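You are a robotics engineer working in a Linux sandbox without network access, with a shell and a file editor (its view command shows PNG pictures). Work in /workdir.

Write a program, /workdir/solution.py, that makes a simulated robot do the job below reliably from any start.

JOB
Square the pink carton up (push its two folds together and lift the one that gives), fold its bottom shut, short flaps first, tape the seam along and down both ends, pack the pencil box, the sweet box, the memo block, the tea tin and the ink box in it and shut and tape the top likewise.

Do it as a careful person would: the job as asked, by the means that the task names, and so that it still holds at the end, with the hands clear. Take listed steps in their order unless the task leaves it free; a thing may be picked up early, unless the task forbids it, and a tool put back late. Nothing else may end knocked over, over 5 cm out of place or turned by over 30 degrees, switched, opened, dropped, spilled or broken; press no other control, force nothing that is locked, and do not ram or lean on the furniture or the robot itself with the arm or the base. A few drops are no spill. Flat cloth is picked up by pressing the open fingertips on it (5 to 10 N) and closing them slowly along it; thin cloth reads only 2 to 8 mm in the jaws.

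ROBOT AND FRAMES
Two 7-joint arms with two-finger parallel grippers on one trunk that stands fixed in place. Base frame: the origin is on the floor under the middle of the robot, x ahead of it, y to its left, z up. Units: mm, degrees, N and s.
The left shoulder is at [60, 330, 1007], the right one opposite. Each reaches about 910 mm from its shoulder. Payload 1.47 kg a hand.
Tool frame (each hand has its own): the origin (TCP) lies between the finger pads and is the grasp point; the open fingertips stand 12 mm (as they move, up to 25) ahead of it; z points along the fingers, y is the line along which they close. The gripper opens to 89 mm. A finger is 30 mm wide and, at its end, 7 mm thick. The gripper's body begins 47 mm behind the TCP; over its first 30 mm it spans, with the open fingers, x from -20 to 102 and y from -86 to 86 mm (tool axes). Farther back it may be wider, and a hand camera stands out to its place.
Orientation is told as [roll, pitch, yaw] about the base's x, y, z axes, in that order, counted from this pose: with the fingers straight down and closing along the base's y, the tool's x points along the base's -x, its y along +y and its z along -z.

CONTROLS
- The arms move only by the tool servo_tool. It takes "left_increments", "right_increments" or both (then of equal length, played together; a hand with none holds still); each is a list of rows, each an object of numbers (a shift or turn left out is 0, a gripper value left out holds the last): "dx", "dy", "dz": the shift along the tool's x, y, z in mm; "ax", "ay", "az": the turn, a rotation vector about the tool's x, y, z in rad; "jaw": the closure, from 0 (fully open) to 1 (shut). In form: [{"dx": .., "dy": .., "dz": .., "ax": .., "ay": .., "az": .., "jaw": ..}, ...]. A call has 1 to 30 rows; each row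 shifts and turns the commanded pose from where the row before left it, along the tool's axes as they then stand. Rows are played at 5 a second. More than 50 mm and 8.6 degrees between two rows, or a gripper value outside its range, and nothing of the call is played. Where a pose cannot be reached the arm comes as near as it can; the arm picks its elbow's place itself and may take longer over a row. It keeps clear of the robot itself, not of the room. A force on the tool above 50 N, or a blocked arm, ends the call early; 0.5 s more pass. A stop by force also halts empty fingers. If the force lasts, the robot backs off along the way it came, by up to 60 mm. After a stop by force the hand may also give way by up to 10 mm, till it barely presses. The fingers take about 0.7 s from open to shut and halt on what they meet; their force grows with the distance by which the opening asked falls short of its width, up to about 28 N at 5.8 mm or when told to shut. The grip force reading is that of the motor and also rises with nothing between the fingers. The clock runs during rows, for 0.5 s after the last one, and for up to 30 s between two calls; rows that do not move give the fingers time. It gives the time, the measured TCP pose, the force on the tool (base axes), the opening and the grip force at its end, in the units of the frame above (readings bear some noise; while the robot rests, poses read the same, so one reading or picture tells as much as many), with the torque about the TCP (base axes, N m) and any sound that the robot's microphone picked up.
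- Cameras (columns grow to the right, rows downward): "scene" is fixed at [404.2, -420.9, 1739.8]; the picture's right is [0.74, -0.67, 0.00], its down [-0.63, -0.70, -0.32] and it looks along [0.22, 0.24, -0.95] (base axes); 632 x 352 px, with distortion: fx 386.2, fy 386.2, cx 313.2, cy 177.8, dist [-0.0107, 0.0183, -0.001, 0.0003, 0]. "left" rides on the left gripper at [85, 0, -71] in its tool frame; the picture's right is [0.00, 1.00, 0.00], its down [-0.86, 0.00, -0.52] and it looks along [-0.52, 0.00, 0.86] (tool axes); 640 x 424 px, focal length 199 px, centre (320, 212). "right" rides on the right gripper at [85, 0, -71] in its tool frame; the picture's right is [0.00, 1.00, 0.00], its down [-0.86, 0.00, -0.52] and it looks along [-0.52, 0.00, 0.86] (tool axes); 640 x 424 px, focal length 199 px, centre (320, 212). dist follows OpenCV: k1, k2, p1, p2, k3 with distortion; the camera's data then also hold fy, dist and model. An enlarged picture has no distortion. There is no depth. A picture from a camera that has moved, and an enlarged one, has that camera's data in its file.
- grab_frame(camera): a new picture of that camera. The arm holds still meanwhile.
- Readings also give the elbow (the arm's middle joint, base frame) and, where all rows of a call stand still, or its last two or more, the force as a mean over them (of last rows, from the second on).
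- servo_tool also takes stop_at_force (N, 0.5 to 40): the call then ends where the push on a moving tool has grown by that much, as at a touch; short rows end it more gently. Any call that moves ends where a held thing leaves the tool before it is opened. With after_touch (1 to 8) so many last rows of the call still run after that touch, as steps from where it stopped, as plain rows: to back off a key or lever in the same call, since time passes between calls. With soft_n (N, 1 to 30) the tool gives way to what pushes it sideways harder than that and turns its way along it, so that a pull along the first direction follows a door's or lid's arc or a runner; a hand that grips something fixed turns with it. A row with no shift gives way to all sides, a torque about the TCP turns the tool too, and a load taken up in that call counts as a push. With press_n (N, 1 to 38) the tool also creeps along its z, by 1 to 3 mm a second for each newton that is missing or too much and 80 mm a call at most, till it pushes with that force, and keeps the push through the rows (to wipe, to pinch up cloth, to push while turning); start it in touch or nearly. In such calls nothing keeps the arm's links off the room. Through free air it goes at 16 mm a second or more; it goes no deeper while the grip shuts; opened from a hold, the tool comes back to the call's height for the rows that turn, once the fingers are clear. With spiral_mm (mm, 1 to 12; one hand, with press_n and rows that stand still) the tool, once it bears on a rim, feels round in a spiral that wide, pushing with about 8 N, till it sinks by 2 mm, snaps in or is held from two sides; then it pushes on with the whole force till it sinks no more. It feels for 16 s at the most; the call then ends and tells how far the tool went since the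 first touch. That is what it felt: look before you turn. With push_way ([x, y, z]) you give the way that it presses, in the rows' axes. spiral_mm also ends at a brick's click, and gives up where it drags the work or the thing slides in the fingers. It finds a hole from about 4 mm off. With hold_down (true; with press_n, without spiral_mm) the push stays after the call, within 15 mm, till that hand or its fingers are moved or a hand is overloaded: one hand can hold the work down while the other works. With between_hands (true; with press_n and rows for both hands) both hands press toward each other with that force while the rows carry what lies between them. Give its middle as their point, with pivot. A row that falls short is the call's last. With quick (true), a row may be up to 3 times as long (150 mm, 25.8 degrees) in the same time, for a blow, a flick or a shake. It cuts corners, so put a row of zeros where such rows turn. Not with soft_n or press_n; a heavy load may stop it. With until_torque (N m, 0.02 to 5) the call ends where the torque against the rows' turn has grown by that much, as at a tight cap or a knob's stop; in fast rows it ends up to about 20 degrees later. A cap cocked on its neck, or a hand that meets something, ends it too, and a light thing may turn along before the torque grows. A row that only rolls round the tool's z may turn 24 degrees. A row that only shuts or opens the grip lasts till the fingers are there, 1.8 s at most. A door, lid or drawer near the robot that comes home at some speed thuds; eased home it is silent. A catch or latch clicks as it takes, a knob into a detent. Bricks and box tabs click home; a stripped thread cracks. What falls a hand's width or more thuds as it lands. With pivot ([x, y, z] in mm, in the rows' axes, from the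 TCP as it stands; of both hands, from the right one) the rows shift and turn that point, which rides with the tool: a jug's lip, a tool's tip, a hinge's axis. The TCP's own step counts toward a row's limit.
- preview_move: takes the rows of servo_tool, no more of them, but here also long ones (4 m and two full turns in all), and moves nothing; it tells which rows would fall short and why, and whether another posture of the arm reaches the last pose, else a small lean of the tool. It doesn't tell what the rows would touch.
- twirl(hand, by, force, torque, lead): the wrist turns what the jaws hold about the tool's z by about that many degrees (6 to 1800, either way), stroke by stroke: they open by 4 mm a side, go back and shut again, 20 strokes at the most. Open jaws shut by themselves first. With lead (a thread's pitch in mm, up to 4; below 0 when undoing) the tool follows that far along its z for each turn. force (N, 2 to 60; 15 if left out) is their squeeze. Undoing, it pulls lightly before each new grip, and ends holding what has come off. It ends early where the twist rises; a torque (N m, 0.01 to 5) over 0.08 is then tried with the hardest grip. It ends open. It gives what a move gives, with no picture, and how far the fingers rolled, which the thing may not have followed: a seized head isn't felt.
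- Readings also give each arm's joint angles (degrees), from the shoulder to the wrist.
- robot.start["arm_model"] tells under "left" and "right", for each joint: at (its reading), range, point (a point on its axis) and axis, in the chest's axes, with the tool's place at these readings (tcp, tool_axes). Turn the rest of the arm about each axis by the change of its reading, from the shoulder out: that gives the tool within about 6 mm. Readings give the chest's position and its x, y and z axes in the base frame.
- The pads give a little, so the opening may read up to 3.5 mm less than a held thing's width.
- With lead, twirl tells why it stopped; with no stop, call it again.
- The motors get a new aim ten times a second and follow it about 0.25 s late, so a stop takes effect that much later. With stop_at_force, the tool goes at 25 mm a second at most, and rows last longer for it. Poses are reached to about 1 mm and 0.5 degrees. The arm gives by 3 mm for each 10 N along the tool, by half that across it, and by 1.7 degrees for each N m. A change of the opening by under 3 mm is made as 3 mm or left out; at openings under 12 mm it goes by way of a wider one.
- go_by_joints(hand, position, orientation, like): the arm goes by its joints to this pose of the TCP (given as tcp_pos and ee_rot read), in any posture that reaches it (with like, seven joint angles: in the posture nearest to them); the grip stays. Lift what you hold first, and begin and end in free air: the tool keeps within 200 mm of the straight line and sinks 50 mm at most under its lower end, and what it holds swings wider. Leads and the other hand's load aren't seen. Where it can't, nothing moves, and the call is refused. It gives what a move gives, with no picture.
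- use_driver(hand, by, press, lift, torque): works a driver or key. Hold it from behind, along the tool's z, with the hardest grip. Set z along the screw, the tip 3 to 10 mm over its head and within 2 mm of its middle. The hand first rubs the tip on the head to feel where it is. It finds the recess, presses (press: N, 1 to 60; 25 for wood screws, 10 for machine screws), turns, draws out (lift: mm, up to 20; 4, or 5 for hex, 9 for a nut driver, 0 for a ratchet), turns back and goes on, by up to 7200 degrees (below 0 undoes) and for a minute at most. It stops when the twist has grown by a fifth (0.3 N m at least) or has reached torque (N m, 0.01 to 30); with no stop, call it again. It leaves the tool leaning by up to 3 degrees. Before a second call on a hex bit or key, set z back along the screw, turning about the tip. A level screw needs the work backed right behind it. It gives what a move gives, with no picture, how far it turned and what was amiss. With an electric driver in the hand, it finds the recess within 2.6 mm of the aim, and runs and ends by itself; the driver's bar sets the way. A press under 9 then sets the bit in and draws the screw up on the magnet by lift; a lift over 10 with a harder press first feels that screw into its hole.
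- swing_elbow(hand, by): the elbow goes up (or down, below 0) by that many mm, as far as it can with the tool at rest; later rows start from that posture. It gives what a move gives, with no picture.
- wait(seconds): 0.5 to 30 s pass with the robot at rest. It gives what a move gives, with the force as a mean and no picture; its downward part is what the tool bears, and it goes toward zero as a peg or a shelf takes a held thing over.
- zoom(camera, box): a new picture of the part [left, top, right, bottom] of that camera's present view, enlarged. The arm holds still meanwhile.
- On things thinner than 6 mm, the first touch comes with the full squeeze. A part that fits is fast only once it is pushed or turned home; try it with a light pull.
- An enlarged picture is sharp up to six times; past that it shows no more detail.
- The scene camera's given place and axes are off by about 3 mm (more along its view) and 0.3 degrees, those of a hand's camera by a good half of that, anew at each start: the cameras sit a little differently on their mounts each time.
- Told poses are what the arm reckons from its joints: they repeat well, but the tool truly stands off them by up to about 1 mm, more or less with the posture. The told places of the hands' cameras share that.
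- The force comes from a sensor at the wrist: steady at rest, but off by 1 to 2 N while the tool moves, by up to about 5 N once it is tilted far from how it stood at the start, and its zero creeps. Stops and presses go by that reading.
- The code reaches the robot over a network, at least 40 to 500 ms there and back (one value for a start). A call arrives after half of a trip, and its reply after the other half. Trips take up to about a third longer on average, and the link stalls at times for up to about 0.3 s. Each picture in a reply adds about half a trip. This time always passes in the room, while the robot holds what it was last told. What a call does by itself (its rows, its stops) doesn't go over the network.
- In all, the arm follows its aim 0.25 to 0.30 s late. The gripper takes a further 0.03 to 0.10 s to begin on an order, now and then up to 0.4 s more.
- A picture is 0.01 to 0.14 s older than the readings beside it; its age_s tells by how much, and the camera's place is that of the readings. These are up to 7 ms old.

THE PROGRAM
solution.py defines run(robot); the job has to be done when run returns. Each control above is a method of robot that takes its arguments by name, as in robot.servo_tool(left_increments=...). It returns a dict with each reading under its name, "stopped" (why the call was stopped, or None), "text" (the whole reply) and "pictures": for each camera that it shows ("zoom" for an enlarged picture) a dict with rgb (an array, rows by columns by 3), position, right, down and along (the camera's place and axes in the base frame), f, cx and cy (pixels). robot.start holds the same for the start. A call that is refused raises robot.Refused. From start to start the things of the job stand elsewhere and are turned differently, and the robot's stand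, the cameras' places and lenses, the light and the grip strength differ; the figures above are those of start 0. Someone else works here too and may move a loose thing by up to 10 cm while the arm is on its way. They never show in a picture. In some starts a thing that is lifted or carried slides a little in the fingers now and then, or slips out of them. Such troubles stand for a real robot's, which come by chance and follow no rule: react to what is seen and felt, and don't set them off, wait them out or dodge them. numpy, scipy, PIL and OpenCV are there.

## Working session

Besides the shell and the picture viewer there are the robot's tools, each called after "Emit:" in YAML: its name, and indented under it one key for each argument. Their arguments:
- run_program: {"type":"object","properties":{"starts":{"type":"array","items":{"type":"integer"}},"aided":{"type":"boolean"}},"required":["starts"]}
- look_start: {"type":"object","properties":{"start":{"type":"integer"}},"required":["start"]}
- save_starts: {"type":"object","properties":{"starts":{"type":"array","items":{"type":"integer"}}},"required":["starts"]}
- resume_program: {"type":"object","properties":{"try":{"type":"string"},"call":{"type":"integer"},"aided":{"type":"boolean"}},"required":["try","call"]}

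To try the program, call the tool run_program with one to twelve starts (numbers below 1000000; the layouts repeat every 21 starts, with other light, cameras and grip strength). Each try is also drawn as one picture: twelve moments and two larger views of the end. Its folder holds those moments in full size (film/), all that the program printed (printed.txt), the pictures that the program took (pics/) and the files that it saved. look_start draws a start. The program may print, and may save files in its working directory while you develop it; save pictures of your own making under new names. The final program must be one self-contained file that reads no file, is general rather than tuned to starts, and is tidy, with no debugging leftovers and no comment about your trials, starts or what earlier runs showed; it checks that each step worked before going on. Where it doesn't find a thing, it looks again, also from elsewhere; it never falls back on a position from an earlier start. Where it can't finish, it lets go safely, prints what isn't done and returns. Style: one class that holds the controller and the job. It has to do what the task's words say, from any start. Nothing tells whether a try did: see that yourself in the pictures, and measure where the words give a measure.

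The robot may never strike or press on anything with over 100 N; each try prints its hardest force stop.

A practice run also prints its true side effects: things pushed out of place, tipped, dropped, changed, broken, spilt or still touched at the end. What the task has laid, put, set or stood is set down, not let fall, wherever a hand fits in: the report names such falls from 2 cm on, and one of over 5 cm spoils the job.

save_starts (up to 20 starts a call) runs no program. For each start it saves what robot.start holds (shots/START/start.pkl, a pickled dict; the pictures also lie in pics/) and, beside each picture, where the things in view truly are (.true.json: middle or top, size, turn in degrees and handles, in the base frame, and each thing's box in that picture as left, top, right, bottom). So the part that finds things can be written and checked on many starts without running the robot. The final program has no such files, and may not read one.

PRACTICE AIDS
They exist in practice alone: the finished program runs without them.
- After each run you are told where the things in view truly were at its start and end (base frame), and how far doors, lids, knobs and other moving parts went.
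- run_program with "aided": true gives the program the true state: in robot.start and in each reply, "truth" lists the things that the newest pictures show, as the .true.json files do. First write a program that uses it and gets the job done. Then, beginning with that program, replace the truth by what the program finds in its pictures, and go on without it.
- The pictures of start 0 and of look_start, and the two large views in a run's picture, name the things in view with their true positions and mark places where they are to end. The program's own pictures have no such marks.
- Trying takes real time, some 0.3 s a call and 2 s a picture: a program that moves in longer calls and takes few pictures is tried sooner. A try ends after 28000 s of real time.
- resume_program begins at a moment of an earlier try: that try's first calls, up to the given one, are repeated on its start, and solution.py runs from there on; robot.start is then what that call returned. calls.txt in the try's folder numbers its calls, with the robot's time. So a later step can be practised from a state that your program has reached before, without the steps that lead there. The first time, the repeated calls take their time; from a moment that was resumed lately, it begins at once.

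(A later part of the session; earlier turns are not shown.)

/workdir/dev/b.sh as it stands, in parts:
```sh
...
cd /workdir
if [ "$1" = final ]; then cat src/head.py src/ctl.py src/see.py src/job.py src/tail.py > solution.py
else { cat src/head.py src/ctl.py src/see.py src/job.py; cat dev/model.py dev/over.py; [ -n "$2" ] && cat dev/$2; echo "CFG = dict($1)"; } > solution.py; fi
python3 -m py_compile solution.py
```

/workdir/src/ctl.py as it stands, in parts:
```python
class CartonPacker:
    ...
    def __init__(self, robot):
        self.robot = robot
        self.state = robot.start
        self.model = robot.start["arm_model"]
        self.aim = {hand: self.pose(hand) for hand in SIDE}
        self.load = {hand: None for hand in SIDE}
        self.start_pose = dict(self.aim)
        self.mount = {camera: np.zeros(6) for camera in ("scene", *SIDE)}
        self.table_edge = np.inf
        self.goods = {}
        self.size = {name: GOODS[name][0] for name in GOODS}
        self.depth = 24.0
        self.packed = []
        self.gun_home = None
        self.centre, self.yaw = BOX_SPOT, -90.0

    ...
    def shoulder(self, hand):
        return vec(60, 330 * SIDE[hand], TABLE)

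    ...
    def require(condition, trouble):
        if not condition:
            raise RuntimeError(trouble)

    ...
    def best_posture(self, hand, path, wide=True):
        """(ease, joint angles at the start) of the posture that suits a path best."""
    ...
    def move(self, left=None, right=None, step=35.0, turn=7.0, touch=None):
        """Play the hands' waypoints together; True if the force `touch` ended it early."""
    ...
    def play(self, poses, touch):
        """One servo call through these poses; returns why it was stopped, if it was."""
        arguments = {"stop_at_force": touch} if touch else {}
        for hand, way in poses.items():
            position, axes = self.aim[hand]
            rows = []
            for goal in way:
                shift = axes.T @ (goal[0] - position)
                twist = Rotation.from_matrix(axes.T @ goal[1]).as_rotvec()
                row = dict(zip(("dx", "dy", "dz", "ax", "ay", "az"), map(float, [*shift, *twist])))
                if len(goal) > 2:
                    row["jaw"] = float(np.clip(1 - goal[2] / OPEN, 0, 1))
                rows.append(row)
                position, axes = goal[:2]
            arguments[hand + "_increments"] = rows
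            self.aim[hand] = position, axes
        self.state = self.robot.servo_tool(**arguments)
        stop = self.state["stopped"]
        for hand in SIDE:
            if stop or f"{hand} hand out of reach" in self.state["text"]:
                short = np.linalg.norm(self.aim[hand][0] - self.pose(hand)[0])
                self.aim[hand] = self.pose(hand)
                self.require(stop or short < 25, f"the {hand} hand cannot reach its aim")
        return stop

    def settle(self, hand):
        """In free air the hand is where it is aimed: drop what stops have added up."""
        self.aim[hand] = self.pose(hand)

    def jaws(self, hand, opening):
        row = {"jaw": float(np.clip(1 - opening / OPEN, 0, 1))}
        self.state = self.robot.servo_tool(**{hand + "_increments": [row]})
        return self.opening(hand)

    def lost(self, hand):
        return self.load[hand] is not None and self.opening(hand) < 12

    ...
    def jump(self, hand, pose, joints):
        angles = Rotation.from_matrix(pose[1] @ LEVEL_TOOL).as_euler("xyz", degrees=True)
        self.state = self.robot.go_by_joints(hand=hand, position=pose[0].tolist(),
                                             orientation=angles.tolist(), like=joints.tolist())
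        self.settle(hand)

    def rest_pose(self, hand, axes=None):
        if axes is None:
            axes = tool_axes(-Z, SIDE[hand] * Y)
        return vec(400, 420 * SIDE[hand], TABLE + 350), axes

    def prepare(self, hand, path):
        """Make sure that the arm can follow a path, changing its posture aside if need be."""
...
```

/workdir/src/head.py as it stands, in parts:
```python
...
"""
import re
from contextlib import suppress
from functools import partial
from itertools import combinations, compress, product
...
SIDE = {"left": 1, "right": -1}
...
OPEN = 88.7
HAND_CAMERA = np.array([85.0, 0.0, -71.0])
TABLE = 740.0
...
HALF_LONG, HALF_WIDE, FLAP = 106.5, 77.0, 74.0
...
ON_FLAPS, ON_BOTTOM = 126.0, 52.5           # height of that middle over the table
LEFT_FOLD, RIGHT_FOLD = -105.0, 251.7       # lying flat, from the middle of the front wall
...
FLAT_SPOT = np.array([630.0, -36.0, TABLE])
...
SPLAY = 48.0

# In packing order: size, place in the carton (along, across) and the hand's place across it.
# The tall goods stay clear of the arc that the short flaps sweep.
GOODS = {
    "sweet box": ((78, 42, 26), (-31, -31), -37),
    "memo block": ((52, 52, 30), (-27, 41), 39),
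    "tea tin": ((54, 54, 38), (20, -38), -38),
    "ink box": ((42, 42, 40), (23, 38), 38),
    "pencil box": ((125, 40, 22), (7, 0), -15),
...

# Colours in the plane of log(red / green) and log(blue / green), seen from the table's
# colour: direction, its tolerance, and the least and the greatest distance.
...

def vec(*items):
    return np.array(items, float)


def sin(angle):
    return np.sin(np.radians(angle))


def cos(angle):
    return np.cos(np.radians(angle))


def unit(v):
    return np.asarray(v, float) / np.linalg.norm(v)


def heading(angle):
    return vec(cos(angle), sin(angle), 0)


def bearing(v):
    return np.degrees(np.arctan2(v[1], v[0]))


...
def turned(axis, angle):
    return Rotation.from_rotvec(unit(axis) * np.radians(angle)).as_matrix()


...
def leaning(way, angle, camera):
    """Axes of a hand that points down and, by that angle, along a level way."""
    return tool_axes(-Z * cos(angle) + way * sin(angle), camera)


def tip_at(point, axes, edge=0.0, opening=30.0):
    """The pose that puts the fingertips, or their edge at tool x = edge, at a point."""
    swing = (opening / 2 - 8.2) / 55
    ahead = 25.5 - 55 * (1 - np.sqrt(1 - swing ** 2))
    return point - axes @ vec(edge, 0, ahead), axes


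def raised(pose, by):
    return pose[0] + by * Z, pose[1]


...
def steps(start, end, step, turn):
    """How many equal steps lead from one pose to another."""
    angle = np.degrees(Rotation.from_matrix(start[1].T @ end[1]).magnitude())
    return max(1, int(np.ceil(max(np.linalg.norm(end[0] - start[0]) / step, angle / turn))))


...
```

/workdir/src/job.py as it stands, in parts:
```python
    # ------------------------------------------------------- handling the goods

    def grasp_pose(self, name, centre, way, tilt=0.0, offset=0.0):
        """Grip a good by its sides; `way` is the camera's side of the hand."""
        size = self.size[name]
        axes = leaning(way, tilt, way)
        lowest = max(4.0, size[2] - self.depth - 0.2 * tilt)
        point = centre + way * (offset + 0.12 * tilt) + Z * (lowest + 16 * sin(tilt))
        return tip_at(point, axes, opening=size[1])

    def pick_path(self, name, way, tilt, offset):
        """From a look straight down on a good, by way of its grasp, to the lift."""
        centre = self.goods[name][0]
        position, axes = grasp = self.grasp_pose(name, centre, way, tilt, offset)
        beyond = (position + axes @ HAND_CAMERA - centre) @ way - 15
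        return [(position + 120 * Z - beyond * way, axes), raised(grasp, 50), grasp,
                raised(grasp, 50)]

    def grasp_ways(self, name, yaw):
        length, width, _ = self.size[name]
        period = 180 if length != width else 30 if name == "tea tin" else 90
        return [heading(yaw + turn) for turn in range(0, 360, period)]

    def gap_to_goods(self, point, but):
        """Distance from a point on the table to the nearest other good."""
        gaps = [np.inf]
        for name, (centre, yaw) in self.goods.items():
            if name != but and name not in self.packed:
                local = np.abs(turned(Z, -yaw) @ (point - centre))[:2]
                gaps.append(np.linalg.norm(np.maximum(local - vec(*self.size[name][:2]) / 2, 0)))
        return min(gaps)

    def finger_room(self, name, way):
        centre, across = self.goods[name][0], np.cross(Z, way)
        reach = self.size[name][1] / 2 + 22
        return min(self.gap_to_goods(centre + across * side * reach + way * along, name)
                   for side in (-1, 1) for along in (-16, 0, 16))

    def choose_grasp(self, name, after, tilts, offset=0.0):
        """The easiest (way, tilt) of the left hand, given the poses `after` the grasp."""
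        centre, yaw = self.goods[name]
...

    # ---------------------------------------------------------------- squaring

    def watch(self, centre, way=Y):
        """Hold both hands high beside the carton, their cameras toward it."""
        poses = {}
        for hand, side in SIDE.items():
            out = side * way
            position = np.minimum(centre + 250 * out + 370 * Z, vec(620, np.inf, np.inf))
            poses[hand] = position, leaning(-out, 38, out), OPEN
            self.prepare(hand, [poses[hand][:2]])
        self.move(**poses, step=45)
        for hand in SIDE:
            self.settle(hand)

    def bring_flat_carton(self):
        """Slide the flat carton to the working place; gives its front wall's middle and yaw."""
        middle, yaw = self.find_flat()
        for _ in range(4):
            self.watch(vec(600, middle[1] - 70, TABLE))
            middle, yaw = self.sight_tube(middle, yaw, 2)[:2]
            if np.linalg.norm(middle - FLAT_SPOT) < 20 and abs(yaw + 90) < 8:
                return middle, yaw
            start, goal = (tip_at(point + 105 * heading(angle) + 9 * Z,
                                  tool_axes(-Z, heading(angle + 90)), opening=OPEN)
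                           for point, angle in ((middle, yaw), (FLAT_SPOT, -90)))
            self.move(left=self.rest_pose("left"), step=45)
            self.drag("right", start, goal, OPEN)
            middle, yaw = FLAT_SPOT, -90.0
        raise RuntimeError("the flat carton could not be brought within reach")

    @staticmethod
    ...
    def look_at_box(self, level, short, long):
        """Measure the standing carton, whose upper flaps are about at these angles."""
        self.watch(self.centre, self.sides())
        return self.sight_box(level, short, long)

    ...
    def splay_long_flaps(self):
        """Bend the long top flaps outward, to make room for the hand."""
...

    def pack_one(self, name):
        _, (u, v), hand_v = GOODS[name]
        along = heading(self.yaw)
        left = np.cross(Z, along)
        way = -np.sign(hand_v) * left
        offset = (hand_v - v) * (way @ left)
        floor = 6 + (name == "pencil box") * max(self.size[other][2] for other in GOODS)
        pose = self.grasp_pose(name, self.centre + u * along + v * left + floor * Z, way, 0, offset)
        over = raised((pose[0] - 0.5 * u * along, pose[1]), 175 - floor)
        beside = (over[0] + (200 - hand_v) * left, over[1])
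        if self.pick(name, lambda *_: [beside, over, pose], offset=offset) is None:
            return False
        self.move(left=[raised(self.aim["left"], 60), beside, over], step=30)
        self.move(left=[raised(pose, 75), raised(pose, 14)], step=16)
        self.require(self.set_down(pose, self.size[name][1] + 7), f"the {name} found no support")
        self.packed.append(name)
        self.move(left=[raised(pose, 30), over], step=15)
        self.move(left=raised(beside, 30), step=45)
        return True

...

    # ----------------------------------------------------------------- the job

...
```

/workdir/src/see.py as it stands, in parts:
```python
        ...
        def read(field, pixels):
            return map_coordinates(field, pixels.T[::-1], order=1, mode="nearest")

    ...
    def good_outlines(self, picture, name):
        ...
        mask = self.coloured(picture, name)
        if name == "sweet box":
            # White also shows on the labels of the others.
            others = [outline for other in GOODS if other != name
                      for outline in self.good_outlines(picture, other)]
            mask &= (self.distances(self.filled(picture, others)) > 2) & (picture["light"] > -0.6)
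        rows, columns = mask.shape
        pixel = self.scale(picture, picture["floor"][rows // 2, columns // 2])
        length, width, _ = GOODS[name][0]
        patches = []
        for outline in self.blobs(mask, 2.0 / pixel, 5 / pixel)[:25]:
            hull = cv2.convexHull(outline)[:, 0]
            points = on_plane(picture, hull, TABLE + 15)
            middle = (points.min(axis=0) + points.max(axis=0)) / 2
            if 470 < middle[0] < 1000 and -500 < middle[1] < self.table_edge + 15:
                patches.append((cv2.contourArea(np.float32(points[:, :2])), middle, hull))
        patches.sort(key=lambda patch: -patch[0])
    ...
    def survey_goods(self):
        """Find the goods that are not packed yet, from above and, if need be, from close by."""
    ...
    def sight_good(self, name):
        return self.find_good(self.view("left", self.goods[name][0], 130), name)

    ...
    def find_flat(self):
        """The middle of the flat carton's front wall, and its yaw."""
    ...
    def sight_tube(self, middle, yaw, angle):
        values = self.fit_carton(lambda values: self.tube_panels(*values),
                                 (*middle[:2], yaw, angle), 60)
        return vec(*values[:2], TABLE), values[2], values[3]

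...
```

```bash
cd /workdir
cp -r src /workdir/dev/src_041 && python3 - <<'E'
h=open('src/head.py').read()
a=h.index("# In packing order: size");b=h.index("# Colours in the plane")
h=h[:a]+'''GOODS = {"pencil box": (125, 40, 22), "sweet box": (78, 42, 26), "memo block": (52, 52, 30),
         "tea tin": (54, 54, 38), "ink box": (42, 42, 40)}

# Where the goods wait: x and the distance from the table's left edge, and the same for
# a table too narrow for two rows.
PARKING = {"pencil box": ((728, 45), (728, 45)), "sweet box": ((548, 45), (548, 45)),
           "memo block": ((626, 45), (626, 45)), "tea tin": ((715, 130), (832, 45)),
           "ink box": ((560, 130), (893, 45))}

# In the carton's axes: where a good is set down, the hand's place then, and how far the
# good is pushed afterwards.  The hand only fits in near the middle, and the tall goods
# have to stay clear of the arcs that the short flaps sweep.
PACKING = {
    "pencil box": ((0, 0, 7.5), (-14, 0), (0, 48)),
    "sweet box": ((-25, -30, 7.5), (-25, -36), (-45, 0)),
    "memo block": ((24, -38, 7.5), (24, -36), (48, 0)),
    "tea tin": ((-1, -37, 3.5), (-1, -36), None),
    "ink box": ((0, 44, 29.5), (0, 38), None),
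}

# Points on the outside of a hand, in its own axes.
HAND = np.array([[0, 80, -40], [0, -80, -40], [110, 0, -60], [110, 0, -93], [-58, 0, -78]]
                + [[x, y, z] for x in (-40, 40) for y in (-45, 45) for z in (-60, -130, -200)])

'''+h[b:]
h=h.replace('''def vec(*items):''','''# The camera's side of the hand, its lean that way, and the fingertips' place: from the good's
# middle toward that side, and over its bottom.
Grasp = namedtuple("Grasp", "way tilt offset height")


def vec(*items):''').replace("import re\n","import re\nfrom collections import namedtuple\n")
h=h.replace('''        self.size = {name: GOODS[name][0] for name in GOODS}
        self.depth = 24.0
''','''        self.size = dict(GOODS)
        self.flat = None
''')
open('src/head.py','w').write(h)

v=open('src/see.py').read()
v=v.replace("GOODS[name][0]","GOODS[name]")
open('src/see.py','w').write(v)
o=open('dev/over.py').read()
o=o.replace("GOODS[name][0]","GOODS[name]")
open('dev/over.py','w').write(o)

c=open('src/ctl.py').read()
a=c.index("            position, axes = self.aim[hand]\n            out = position")
c=c[:a]+'''            self.rise(hand)
            self.move(**{hand: (aside[0], self.aim[hand][1])}, step=45)
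            self.jump(hand, aside, joints)

    def rise(self, hand):
        """Lift a hand over all that stands on the table, drawing it in if the arm is stretched."""
        position, axes = self.aim[hand]
        if position[2] < TABLE + 240:
            out = (position - self.shoulder(hand)) * (1, 1, 0)
            high = vec(*position[:2], TABLE + 250) - unit(out) * max(0, np.linalg.norm(out) - 640)
            self.move(**{hand: (high, axes)}, step=45)

    def go_to_rest(self, hands=SIDE):
        for hand in hands:
            pose = self.rest_pose(hand)
            if steps(self.pose(hand), pose, 10, 5) > 1:
                self.rise(hand)
                self.jump(hand, pose, self.best_posture(hand, [pose], wide=False)[1])

'''
open('src/ctl.py','w').write(c)

s=open('src/job.py').read()
b=s.index("    # ---------------------------------------------------------------- squaring")
new='''    # ------------------------------------------------------- handling the goods

    def grasp_pose(self, name, centre, grasp):
        """The left hand's pose with its fingers on the sides of a good that stands at `centre`."""
        way, tilt, offset, height = grasp
        point = (centre + way * (offset + 0.12 * tilt)
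                 + Z * (max(4.0, height - 0.2 * abs(tilt)) + 16 * abs(sin(tilt))))
        return tip_at(point, leaning(way, tilt, way), opening=self.size[name][1])

    def pick_path(self, name, grasp):
        """From a look straight down on a good, by way of its grasp, to the lift."""
        centre = self.goods[name][0]
        position, axes = pose = self.grasp_pose(name, centre, grasp)
        beyond = (position + axes @ HAND_CAMERA - centre) @ grasp.way - 15
        return [(position + 120 * Z - beyond * grasp.way, axes), raised(pose, 50), pose,
                raised(pose, 50)]

    def grasp_ways(self, name, yaw):
        length, width, _ = self.size[name]
        period = 180 if length != width else 30 if name == "tea tin" else 90
        return [heading(yaw + turn) for turn in range(0, 360, period)]

    def gap(self, points, but):
        """The least distance from points on the table to the other goods and the flat carton."""
        things = [(*self.goods[name], self.size[name][:2]) for name in self.goods
                  if name != but and name not in self.packed]
        if self.flat:
            middle, yaw = self.flat
            things.append((middle + heading(yaw) * (LEFT_FOLD + RIGHT_FOLD) / 2, yaw, (357, 250)))
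        beyond = [np.abs((points - centre) @ turned(Z, yaw))[:, :2] - vec(*size) / 2
                  for centre, yaw, size in things]
        return min((np.linalg.norm(np.maximum(part, 0), axis=1).min() for part in beyond),
                   default=np.inf)

    def room_for(self, name, centre, yaw, fingers=True):
        """The gap round a good at this place, and round the fingers that grip it there."""
        length, width, _ = self.size[name]
        points = [(x * length / 2, y * width / 2, 0) for x in np.linspace(-1, 1, 7) for y in (-1, 0, 1)]
        if fingers:
            points += [(x, y * (width / 2 + 20), 0) for x in (-16, 0, 16) for y in (-1, 1)]
        return self.gap(centre + np.array(points) @ turned(Z, yaw).T, name)

    def finger_room(self, name, way):
        reach = self.size[name][1] / 2 + 20
        points = [way * x + np.cross(Z, way) * y for x in (-16, 0, 16) for y in (-reach, reach)]
        return self.gap(self.goods[name][0] + np.array(points), name)

    def clear_of_carton(self, path):
        """Whether the hand keeps off the open carton, with its long flaps splayed, at these poses."""
        points = np.concatenate([position + HAND @ axes.T for position, axes in path])
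        u, v, z = np.abs((points - self.centre) @ turned(Z, self.yaw)).T
        return not ((u < HALF_LONG + 8) & (v < np.clip(z - 18, 85, 135)) & (z < 180)).any()

    def choose_grasp(self, name, after, tilts, offset=0.0, height=None):
        """The left hand's easiest grasp of a good, given the poses `after` it; or None."""
        height = self.size[name][2] - 26 if height is None else height
        for tilt in tilts:
            options = []
            for way in self.grasp_ways(name, self.goods[name][1]):
                grasp, room = Grasp(way, tilt, offset, height), self.finger_room(name, way)
                path = self.pick_path(name, grasp)
                if room > 1 and (self.flat or self.clear_of_carton(path)):
                    ease = self.best_posture("left", path + after(grasp), wide=False)[0]
                    options.append((ease - 2 * max(0, 10 - room), grasp))
            ease, grasp = max(options, key=lambda option: option[0], default=(-np.inf, None))
            if ease > 20:
                return grasp
        return None

    def pick(self, name, grasp, after):
        """Look at a good from close by and grip it; False if it is not where it was expected."""
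        expected, path = self.goods[name][0], self.pick_path(name, grasp)
        self.prepare("left", path + after(grasp))
        self.move(left=path[0] + (OPEN,), step=45)
        self.settle("left")
        size = self.size[name]
        if not self.sight_good(name):
            return False
        centre, yaw = self.goods[name]
        ways = self.grasp_ways(name, yaw)
        way = grasp.way if len(ways) > 4 else max(ways, key=lambda other: other @ grasp.way)
        if np.linalg.norm(centre - expected) > 25 or way @ grasp.way < cos(15) or size != self.size[name]:
            return False
        pose = self.grasp_pose(name, centre, grasp._replace(way=way))
        self.move(left=[raised(pose, 65) + (size[1] + 20,), raised(pose, 42)])
        if not self.move(left=pose, step=5, touch=5) and abs(self.jaws("left", 0) - size[1]) < 6:
            self.load["left"] = name
            return True
        self.jaws("left", size[1] + 20)
        self.move(left=raised(pose, 90))
        return False

    def lower(self, pose):
        """Lower the left hand's load to a pose; gives how far over that it met something."""
        touched = self.move(left=raised(pose, -10), step=4, touch=3)
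        self.require(not self.lost("left"), "a held thing slipped out")
        self.require(touched, "a good found nothing to stand on")
        return self.pose("left")[0][2] - pose[0][2]

    def let_go(self, opening):
        self.load["left"] = None
        self.jaws("left", opening)

    def carry(self, hand, step, *arguments):
        """Run a step; gives False instead of failing if the hand's load slips out."""
        try:
            return step(*arguments)
        except RuntimeError:
            if not self.lost(hand):
                raise
        self.load[hand] = None
        self.move(**{hand: raised(self.pose(hand), 60)}, step=20)
        return False

    def drag(self, hand, start, goal, opening):
        """Press the fingertips on a flat thing and slide it over the table, if it is felt there."""
        self.prepare(hand, [raised(start, 100), start, goal, raised(goal, 100)])
        self.move(**{hand: [raised(start, 100) + (opening,), raised(start, 24)]}, step=45)
        self.settle(hand)
        if self.move(**{hand: raised(start, -10)}, step=3, touch=3):
            depth = self.pose(hand)[0][2] - start[0][2] - 2.5
            self.move(**{hand: [raised(start, depth), raised(goal, depth)]}, step=14, turn=3)
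        self.move(**{hand: [raised(self.aim[hand], 15), raised(self.aim[hand], 100)]}, step=25)
        self.settle(hand)

    def pull_nearer(self, name):
        """Slide a good that cannot be gripped where it lies toward free room near the left arm."""
        centre, yaw = self.goods[name]
        length, width, height = self.size[name]
        toward = bearing(vec(620, 190, TABLE) - centre)
        least = min(6, self.room_for(name, centre, yaw, False))
        shifts = [far * heading(toward + turn) for turn in (0, 30, -30, 60, -60, 90, -90)
                  for far in (120, 60)]
        shifts = [shift for shift in shifts if (centre + shift)[1] < self.table_edge - 70
                  and all(self.room_for(name, centre + share * shift, yaw, False) >= least
                          for share in (0.25, 0.5, 0.75, 1))]
        for shift, tilt, hand in product(shifts[:2], (20, 42, 56), SIDE):
            outward = unit(centre - self.shoulder(hand))
            inset = -heading(yaw) * (heading(yaw) @ outward) * (length - width) / 2
            start = tip_at(centre + inset + height * Z, leaning(outward, tilt, outward), -16)
            goal = start[0] + shift, start[1]
            if self.best_posture(hand, [raised(start, 100), start, goal], wide=False)[0] > 10:
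                return self.drag(hand, start, goal, 22)

    def parking_spot(self, name):
        x, inset = PARKING[name][int(self.table_edge < 305)]
        return vec(x, self.table_edge - inset, TABLE)

    def stand_at(self, name, spot, grasp):
        """Stand the good in the left hand on a spot, lengthwise along the table's left edge."""
        pose = self.grasp_pose(name, spot, grasp._replace(way=X))
        height = max(self.aim["left"][0][2] - pose[0][2], 60)
        self.move(left=[(vec(*self.aim["left"][0][:2], pose[0][2] + height), self.aim["left"][1]),
                        raised(pose, height), raised(pose, 24)], step=25)
        self.lower(pose)
        self.let_go(self.size[name][1] + 20)
        self.move(left=raised(pose, 100))
        self.goods[name] = spot, 0.0
        return True

    def park(self, name, spots):
        """Move a good to the first of some spots that is free and in reach, else slide it nearer."""
        for spot in spots:
            def after(grasp):
                pose = self.grasp_pose(name, spot, grasp._replace(way=X))
                return [raised(pose, 60), pose]

            if np.linalg.norm(spot - self.goods[name][0]) > 16 and self.room_for(name, spot, 0) > 5:
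                grasp = self.choose_grasp(name, after, (0, 15, 28, 42, -20))
                if grasp:
                    return self.pick(name, grasp, after) and self.stand_at(name, spot, grasp)
        self.pull_nearer(name)
        return False

    def clear_table(self):
        """Move the goods out of the way of the carton and the hands."""
        self.flat = self.find_flat()
        self.survey_goods()
        tries = dict.fromkeys(GOODS, 0)
        by_the_way = [vec(x, y, TABLE) for y in (110, 40, 180) for x in (680, 580)]
        while waiting := [name for name in GOODS
                          if np.linalg.norm(self.goods[name][0] - self.parking_spot(name)) > 16]:
            name = min(waiting, key=lambda name: (
                np.linalg.norm(self.goods[name][0] - self.shoulder("left")) + 100 * tries[name]
                + 400 * (self.room_for(name, self.parking_spot(name), 0) <= 5)))
            tries[name] += 1
            self.require(tries[name] < 8, f"the {name} could not be moved aside")
            if not self.carry("left", self.park, name, [self.parking_spot(name)] + by_the_way):
                self.go_to_rest()
                self.survey_goods()
        self.flat = None

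'''
s=new+s[b:]
a=s.index("    def pack_one(self, name):");b=s.index("    # ----------------------------------------------------------------- the job")
s=s[:a]+'''    def in_carton(self, u, v, height=0.0):
        return self.centre + turned(Z, self.yaw) @ vec(u, v, height)

    def push_aside(self, name, hand_place, push):
        """Shut the fingers beside a good that was just set down, and slide it along the floor."""
        way = unit(self.in_carton(*push) - self.centre)
        camera = self.aim["left"][1][:, 0]
        start = self.in_carton(*hand_place, 20) - way * (self.size[name][1] / 2 + 12)

        def finger(forward, lift, lean):
            return tip_at(start + forward * way + lift * Z, leaning(way, lean, camera), opening=0)

        above, end = self.size[name][2] - 2, np.linalg.norm(push) + 5.5
        self.move(left=(vec(*self.aim["left"][0][:2], finger(0, above, 0)[0][2]), self.aim["left"][1]),
                  step=10)
        self.jaws("left", 0)
        self.move(left=finger(0, above, -10), step=10)
        if not self.move(left=finger(0, 0, -10), step=5, touch=4):
            self.move(left=finger(end, 0, 10), step=6, touch=8)
            self.move(left=finger(end - 12, 0, 5), step=6)

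    def pack_one(self, name, crowded):
        """Put a good in its place; in a `crowded` carton, on what lies in the middle if need be."""
        place, hand_place, push = PACKING[name]
        # The camera stands out from the hand, toward the side of the carton that has room for it.
        side = (1, 0) if name == "pencil box" else (0, -np.sign(hand_place[1]))
        way = self.in_carton(*side) - self.centre
        offset = np.subtract(hand_place, place[:2]) @ side
        height = max(self.size[name][2] - 26, 20 * abs(side[1]) - place[2])

        def after(grasp):
            pose = self.grasp_pose(name, self.in_carton(*place), grasp._replace(way=way))
            over = raised(pose, 178 - place[2])
            return [(over[0] + (200 - hand_place[1]) * heading(self.yaw + 90), over[1]), over, pose]

        grasp = self.choose_grasp(name, after, (0,), offset, height)
        staging = [vec(x, self.table_edge - 45, TABLE) for x in (640, 560, 710)]
        if grasp is None:
            return self.park(name, staging)
        origin = self.goods[name][0]
        if not self.pick(name, grasp, after):
            return False
        beside, over, pose = after(grasp)
        self.move(left=[raised(self.aim["left"], 60), beside, over], step=30)
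        self.move(left=raised(pose, 130 - place[2]), step=16)
        early = self.lower(pose)
        if early > 12 and crowded:
            pose = pose[0] - place[0] * heading(self.yaw), pose[1]
            self.move(left=[over, raised(pose, 130 - place[2])], step=16)
            early, push = self.lower(pose), None
        fits = early < (97 - place[2] - self.size[name][2] if crowded else 12)
        if fits:
            self.let_go(self.size[name][1] + 7)
            self.packed.append(name)
            if push:
                self.push_aside(name, hand_place, push)
        self.move(left=[raised(self.aim["left"], 30), over], step=15)
        self.move(left=raised(beside, 20), step=35)
        if not fits:
            spots = [spot for spot in [origin] + staging if self.room_for(name, spot, 0) > 5]
            self.stand_at(name, (spots + [origin])[0], grasp)
        return fits

    def pack(self):
        self.look_at_box(ON_BOTTOM, 0, 0)
        self.splay_long_flaps()
        self.look_at_box(ON_BOTTOM, 0, -SPLAY)
        self.go_to_rest()
        for name in GOODS:
            for attempt in range(8):
                if name in self.packed or self.carry("left", self.pack_one, name, attempt > 1):
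                    continue
                self.look_at_box(ON_BOTTOM, 0, -SPLAY)
                self.go_to_rest()
                self.survey_goods()
            self.require(name in self.packed, f"the {name} could not be packed")

'''+s[b:]
s=s.replace('''            self.watch(vec(600, middle[1] - 70, TABLE))
            middle, yaw = self.sight_tube(middle, yaw, 2)[:2]
            if np.linalg.norm(middle - FLAT_SPOT) < 20 and abs(yaw + 90) < 8:
                return middle, yaw
''','''            if np.linalg.norm(middle - FLAT_SPOT) < 60:
                self.watch(FLAT_SPOT - 50 * Y)
                middle, yaw = self.sight_tube(middle, yaw, 2)[:2]
                if np.linalg.norm(middle - FLAT_SPOT) < 20 and abs(yaw + 90) < 8:
                    return middle, yaw
''').replace('''        middle, yaw = self.find_flat()
        for _ in range(4):''','''        middle, yaw = self.find_flat()
        for _ in range(6):''').replace('''            self.drag("right", start, goal, OPEN)
            middle, yaw = FLAT_SPOT, -90.0
''','''            self.drag("right", start, goal, OPEN)
            self.move(right=self.rest_pose("right", goal[1]), step=45)
            middle, yaw = self.find_flat()
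''')
s=s.replace('''        poses = {}
        for hand, side in SIDE.items():
            out = side * way
            position = np.minimum(centre + 250 * out + 370 * Z, vec(620, np.inf, np.inf))
''','''        poses = {}
        centre = np.clip(centre, vec(520, -130, TABLE), vec(660, 60, TABLE))
        for hand, side in SIDE.items():
            out = side * way
            position = np.minimum(centre + 250 * out + 370 * Z, vec(610, np.inf, np.inf))
''')
open('src/job.py','w').write(s)
E
grep -n "def survey_goods" -A22 src/see.py; python3 dev/vb.py 041_start2 52 2>&1 | tail -3; cat dev/vb.py | head -40
```

```text
253:    def survey_goods(self):
254-        """Find the goods that are not packed yet, from above and, if need be, from close by."""
255-        picture = self.view("scene", GOODS_AREA)
256-        missing = [name for name in GOODS
257-                   if name not in self.packed and not self.find_good(picture, name)]
258-        for x, y in ((700, 120), (680, 330), (720, -40)):
259-            if not missing:
260-                return
261-            way = unit(vec(x, y, TABLE) - self.shoulder("left"))
262-            pose = vec(x, y, TABLE + 300) - 180 * way, leaning(way, 35, way)
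263-            self.prepare("left", [pose])
264-            self.move(left=pose + (OPEN,), step=45)
265-            picture = self.view("left", GOODS_AREA)
266-            missing = [name for name in missing if not self.find_good(picture, name)]
267-        self.require(not missing, "not found: " + ", ".join(missing))
268-
269-    def sight_good(self, name):
270-        return self.find_good(self.view("left", self.goods[name][0], 130), name)
271-
272-    @staticmethod
273-    def tube_panels(x, y, yaw, angle):
274-        """The carton lying on its front wall, whose middle is at x, y, and open by an angle."""
275-        rise = vec(150 * cos(angle), 0, 150 * sin(angle) + 3)
v083_sight_box [-0.4  0.9 -0.3] [90, 90, 90, 89, 52, 51] q0.79  0.1s
v087_sight_box [-0.2  1.  -0.1] [90, 52, 90, 52, 52, 51] q0.96  0.1s
v096_sight_box [-0.5  1.3  0.2] [90, 89, 90, 89, 90, 90] q0.91  0.1s
# vb.py run first-tag-number : redo a carton fit offline and draw it
import sys;sys.path.insert(0,'/workdir/dev')
from off import *
def redo(d,k,o=None,draw=False):
    o=o or Off();fs=[glob.glob(f'{d}/v{k+i:03d}_*.png')[0] for i in range(3)];D=[o.load_view(f) for f in fs]
    o.pics={{'s':'scene','l':'left','r':'right'}[f[-5]]:x['pic'] for f,x in zip(fs,D)};x=D[0];a=x['args'];T=D[2]['truth']
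    o.centre,o.yaw,o.table_edge=x['centre'],x['yaw'],x['edge'];t=T['pink carton'];front=vec(*t['centre'][:2],TABLE)
    rec={};fit=o.fit
    def spy(sights,panels,guess,slack):
        r=fit(sights,panels,guess,slack);rec.update(s=sights,p=panels(r[0]),q=r[1],v=r[0]);return r
    o.fit=spy;t0=time.time()
    try:
        if 'tube' in fs[0]: o.sight_tube(a['middle'],a['yaw'],a['angle'])
        else: o.sight_box(a['level'],a['short'],a['long'])
        ok=''
    except RuntimeError: ok='FAIL'
    del o.fit;v=rec['v']
    if 'tube' in fs[0]: err=v-vec(*front[:2],t['yaw'],T['pink carton left wall']['now'])
    else:
        yaw=x['yaw']+wrap(t['yaw']-x['yaw'],180);n=heading(yaw+90);sk=T['pink carton left wall']['now']
        c=front+HALF_WIDE*n*np.sign(n@(x['centre']-front))+heading(t['yaw'])*75*cos(sk)
        end='bottom' if a['level']>100 else 'top'
        err=np.r_[v[:3]-vec(*c[:2],yaw),v[3:],[T.get(f'pink carton {w} {end} flap',{'now':-99})['now'] for w in('front','back')]]
    ims=[]
    if draw:
        for p,m,_ in rec['s']:
            im=p['rgb'][...,::-1].copy();cv2.drawContours(im,cv2.findContours(m,cv2.RETR_LIST,cv2.CHAIN_APPROX_NONE)[0],-1,(0,255,0),1)
            for q in project(p,rec['p']): cv2.polylines(im,[np.int32(q*8)],True,(255,0,0),1,cv2.LINE_AA,3)
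            kk=min(500/im.shape[1],380/im.shape[0]);im=cv2.resize(im,None,fx=kk,fy=kk,interpolation=cv2.INTER_AREA);ims.append(cv2.copyMakeBorder(im,0,380-im.shape[0],0,500-im.shape[1],0))
    return err,rec['q'],ok,ims,time.time()-t0,os.path.basename(fs[0])[:-6]
def firsts(d): return [int(os.path.basename(f)[1:4]) for f in sorted(glob.glob(d+'/v*_sight_[tb][uo][bx]*_s.png'))]
if __name__=='__main__':
    d=glob.glob('/workdir/runs/'+sys.argv[1]+'*')[0];rows=[];want=[int(a) for a in sys.argv[2:]]
    for k in firsts(d):
        if want and k not in want and os.environ.get('ONLY'): continue
        err,q,ok,ims,dt,name=redo(d,k,draw=k in want);print(name,np.round(err[:3],1),r0(err[3:]),f'q{q:.2f}',ok,f'{dt:.1f}s')
        if ims: rows.append(np.hstack(ims))
    if rows: cv2.imwrite('/workdir/m.png',np.vstack(rows))
```

```bash
cd /workdir && wc -l src/*.py && cat src/head.py
```

```text
  227 src/ctl.py
  199 src/head.py
  763 src/job.py
  437 src/see.py
    2 src/tail.py
 1628 total
"""Square up the pink carton, tape its bottom, pack five goods and tape its top.

Lengths are in mm and angles in degrees.  A pose is (TCP position, tool axes as
columns); a waypoint is a pose, with the wanted opening as an optional third item.
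"""
import re
from collections import namedtuple
from contextlib import suppress
from functools import partial
from itertools import combinations, compress, product

import cv2
import numpy as np
from scipy.ndimage import map_coordinates
from scipy.optimize import least_squares
from scipy.spatial.transform import Rotation

X, Y, Z = np.eye(3)
SIDE = {"left": 1, "right": -1}
LEVEL_TOOL = np.diag([-1.0, 1.0, -1.0])     # tool axes at roll = pitch = yaw = 0
OPEN = 88.7
HAND_CAMERA = np.array([85.0, 0.0, -71.0])
TABLE = 740.0

# The carton, between the middles of its boards.
HALF_LONG, HALF_WIDE, FLAP = 106.5, 77.0, 74.0
SHORT_HINGE, LONG_HINGE = 47.0, 51.0        # from the middle of the walls
ON_FLAPS, ON_BOTTOM = 126.0, 52.5           # height of that middle over the table
LEFT_FOLD, RIGHT_FOLD = -105.0, 251.7       # lying flat, from the middle of the front wall

# Where the work is done: both arms reach all round the carton there.
FLAT_SPOT = np.array([630.0, -36.0, TABLE])
BOX_SPOT = np.array([608.0, -48.0, TABLE])
PACKING_SPOT = np.array([598.0, -30.0, TABLE])
GOODS_AREA = np.array([[x, y, TABLE] for x in (480, 920) for y in (-200, 500)])
SEAM_YAW = -15.0
SPLAY = 48.0

GOODS = {"pencil box": (125, 40, 22), "sweet box": (78, 42, 26), "memo block": (52, 52, 30),
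         "tea tin": (54, 54, 38), "ink box": (42, 42, 40)}

# Where the goods wait: x and the distance from the table's left edge, and the same for
# a table too narrow for two rows.
PARKING = {"pencil box": ((728, 45), (728, 45)), "sweet box": ((548, 45), (548, 45)),
           "memo block": ((626, 45), (626, 45)), "tea tin": ((715, 130), (832, 45)),
           "ink box": ((560, 130), (893, 45))}

# In the carton's axes: where a good is set down, the hand's place then, and how far the
# good is pushed afterwards.  The hand only fits in near the middle, and the tall goods
# have to stay clear of the arcs that the short flaps sweep.
PACKING = {
    "pencil box": ((0, 0, 7.5), (-14, 0), (0, 48)),
    "sweet box": ((-25, -30, 7.5), (-25, -36), (-45, 0)),
    "memo block": ((24, -38, 7.5), (24, -36), (48, 0)),
    "tea tin": ((-1, -37, 3.5), (-1, -36), None),
    "ink box": ((0, 44, 29.5), (0, 38), None),
}

# Points on the outside of a hand, in its own axes.
HAND = np.array([[0, 80, -40], [0, -80, -40], [110, 0, -60], [110, 0, -93], [-58, 0, -78]]
                + [[x, y, z] for x in (-40, 40) for y in (-45, 45) for z in (-60, -130, -200)])

# Colours in the plane of log(red / green) and log(blue / green), seen from the table's
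# colour: direction, its tolerance, and the least and the greatest distance.
COLOURS = {
    "carton": (27, 13, 0.16, 1.2), "tape gun": (133, 22, 0.35, 3), "ink box": (62, 18, 0.28, 2),
    "memo block": (198, 28, 0.12, 1), "pencil box": (-83, 16, 0.22, 3),
    "tea tin": (6, 12, 0.27, 3), "sweet box": (85, 50, 0.06, 0.25),
}

# The tape gun lying on its side: x along the handle to the head, z up, from the handle's middle.
GUN_HEIGHT = 29.0
GUN_SLANT = 42.0
GUN_GRIP = np.array([40.0, 4.0, GUN_SLANT])  # the TCP's x and z, and the hand's slant
HUB, HUB_RADIUS = np.array([130.5, 26.0, 25.0]), 35.5
ROLLER = np.array([234.0, -35.0, 0.0])
ROLLER_RADIUS = 12.0
GUN_GIVE = np.array([0.5, 1.7, 1.7])         # mm that the roller gives for each N
WALL_PUSH, TOP_PUSH = 6.5, 8.0              # N; tape only sticks under a firm roller


# The camera's side of the hand, its lean that way, and the fingertips' place: from the good's
# middle toward that side, and over its bottom.
Grasp = namedtuple("Grasp", "way tilt offset height")


def vec(*items):
    return np.array(items, float)


def sin(angle):
    return np.sin(np.radians(angle))


def cos(angle):
    return np.cos(np.radians(angle))


def unit(v):
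    return np.asarray(v, float) / np.linalg.norm(v)


def heading(angle):
    return vec(cos(angle), sin(angle), 0)


def bearing(v):
    return np.degrees(np.arctan2(v[1], v[0]))


def wrap(angle, period=360):
    return (angle + period / 2) % period - period / 2


def turned(axis, angle):
    return Rotation.from_rotvec(unit(axis) * np.radians(angle)).as_matrix()


def tool_axes(z, x):
    """Axes with the fingers along z and the camera's side as near to x as can be."""
    z = unit(z)
    x = unit(x - z * (x @ z))
    return np.column_stack([x, np.cross(z, x), z])


def leaning(way, angle, camera):
    """Axes of a hand that points down and, by that angle, along a level way."""
    return tool_axes(-Z * cos(angle) + way * sin(angle), camera)


def tip_at(point, axes, edge=0.0, opening=30.0):
    """The pose that puts the fingertips, or their edge at tool x = edge, at a point."""
    swing = (opening / 2 - 8.2) / 55
    ahead = 25.5 - 55 * (1 - np.sqrt(1 - swing ** 2))
    return point - axes @ vec(edge, 0, ahead), axes


def raised(pose, by):
    return pose[0] + by * Z, pose[1]


def between(start, end, share):
    twist = Rotation.from_matrix(start[1].T @ end[1]).as_rotvec()
    axes = start[1] @ Rotation.from_rotvec(twist * share).as_matrix()
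    return start[0] + (end[0] - start[0]) * share, axes


def steps(start, end, step, turn):
    """How many equal steps lead from one pose to another."""
    angle = np.degrees(Rotation.from_matrix(start[1].T @ end[1]).magnitude())
    return max(1, int(np.ceil(max(np.linalg.norm(end[0] - start[0]) / step, angle / turn))))


def project(picture, points):
    """The pixels of points, counted so that a pixel's middle is a whole number."""
    seen = (points - picture["position"]) @ np.column_stack(
        [picture["right"], picture["down"], picture["along"]])
    flat = seen[..., :2] / np.maximum(seen[..., 2:], 10)
    return picture["f"] * flat + vec(picture["cx"], picture["cy"]) - 0.5


def rays(picture, pixels):
    flat = (pixels + 0.5 - vec(picture["cx"], picture["cy"])) / picture["f"]
    ways = flat @ np.array([picture["right"], picture["down"]]) + picture["along"]
    return ways / np.linalg.norm(ways, axis=-1, keepdims=True)


def on_plane(picture, pixels, height):
    """The points at a height that these pixels show."""
    ways = rays(picture, pixels)
    return picture["position"] + ways * ((height - picture["position"][2])
                                         / np.minimum(ways[..., 2:], -1e-3))


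def prism(ring, rise):
    """The four-cornered side panels of a prism over a ring of points."""
    ahead = np.roll(ring, 1, axis=0)
    return np.stack([ring, ahead, ahead + rise, ring + rise], axis=1)


def oblong(length, width):
    return np.array([[1, 1, 0], [-1, 1, 0], [-1, -1, 0], [1, -1, 0]]) * vec(length, width, 0) / 2


def circle(radius):
    return radius * np.array([heading(angle) for angle in range(0, 360, 15)])


def solid(ring, height):
    """The panels of an upright solid, with a fan of them for its top."""
    top = ring + height * Z
    fan = np.stack([top, np.roll(top, 1, axis=0)] + 2 * [top * 0 + top.mean(axis=0)], axis=1)
    return np.concatenate([prism(ring, height * Z), fan])


def placed(panels, x, y, yaw):
    return panels @ turned(Z, yaw).T + vec(x, y, TABLE)
```

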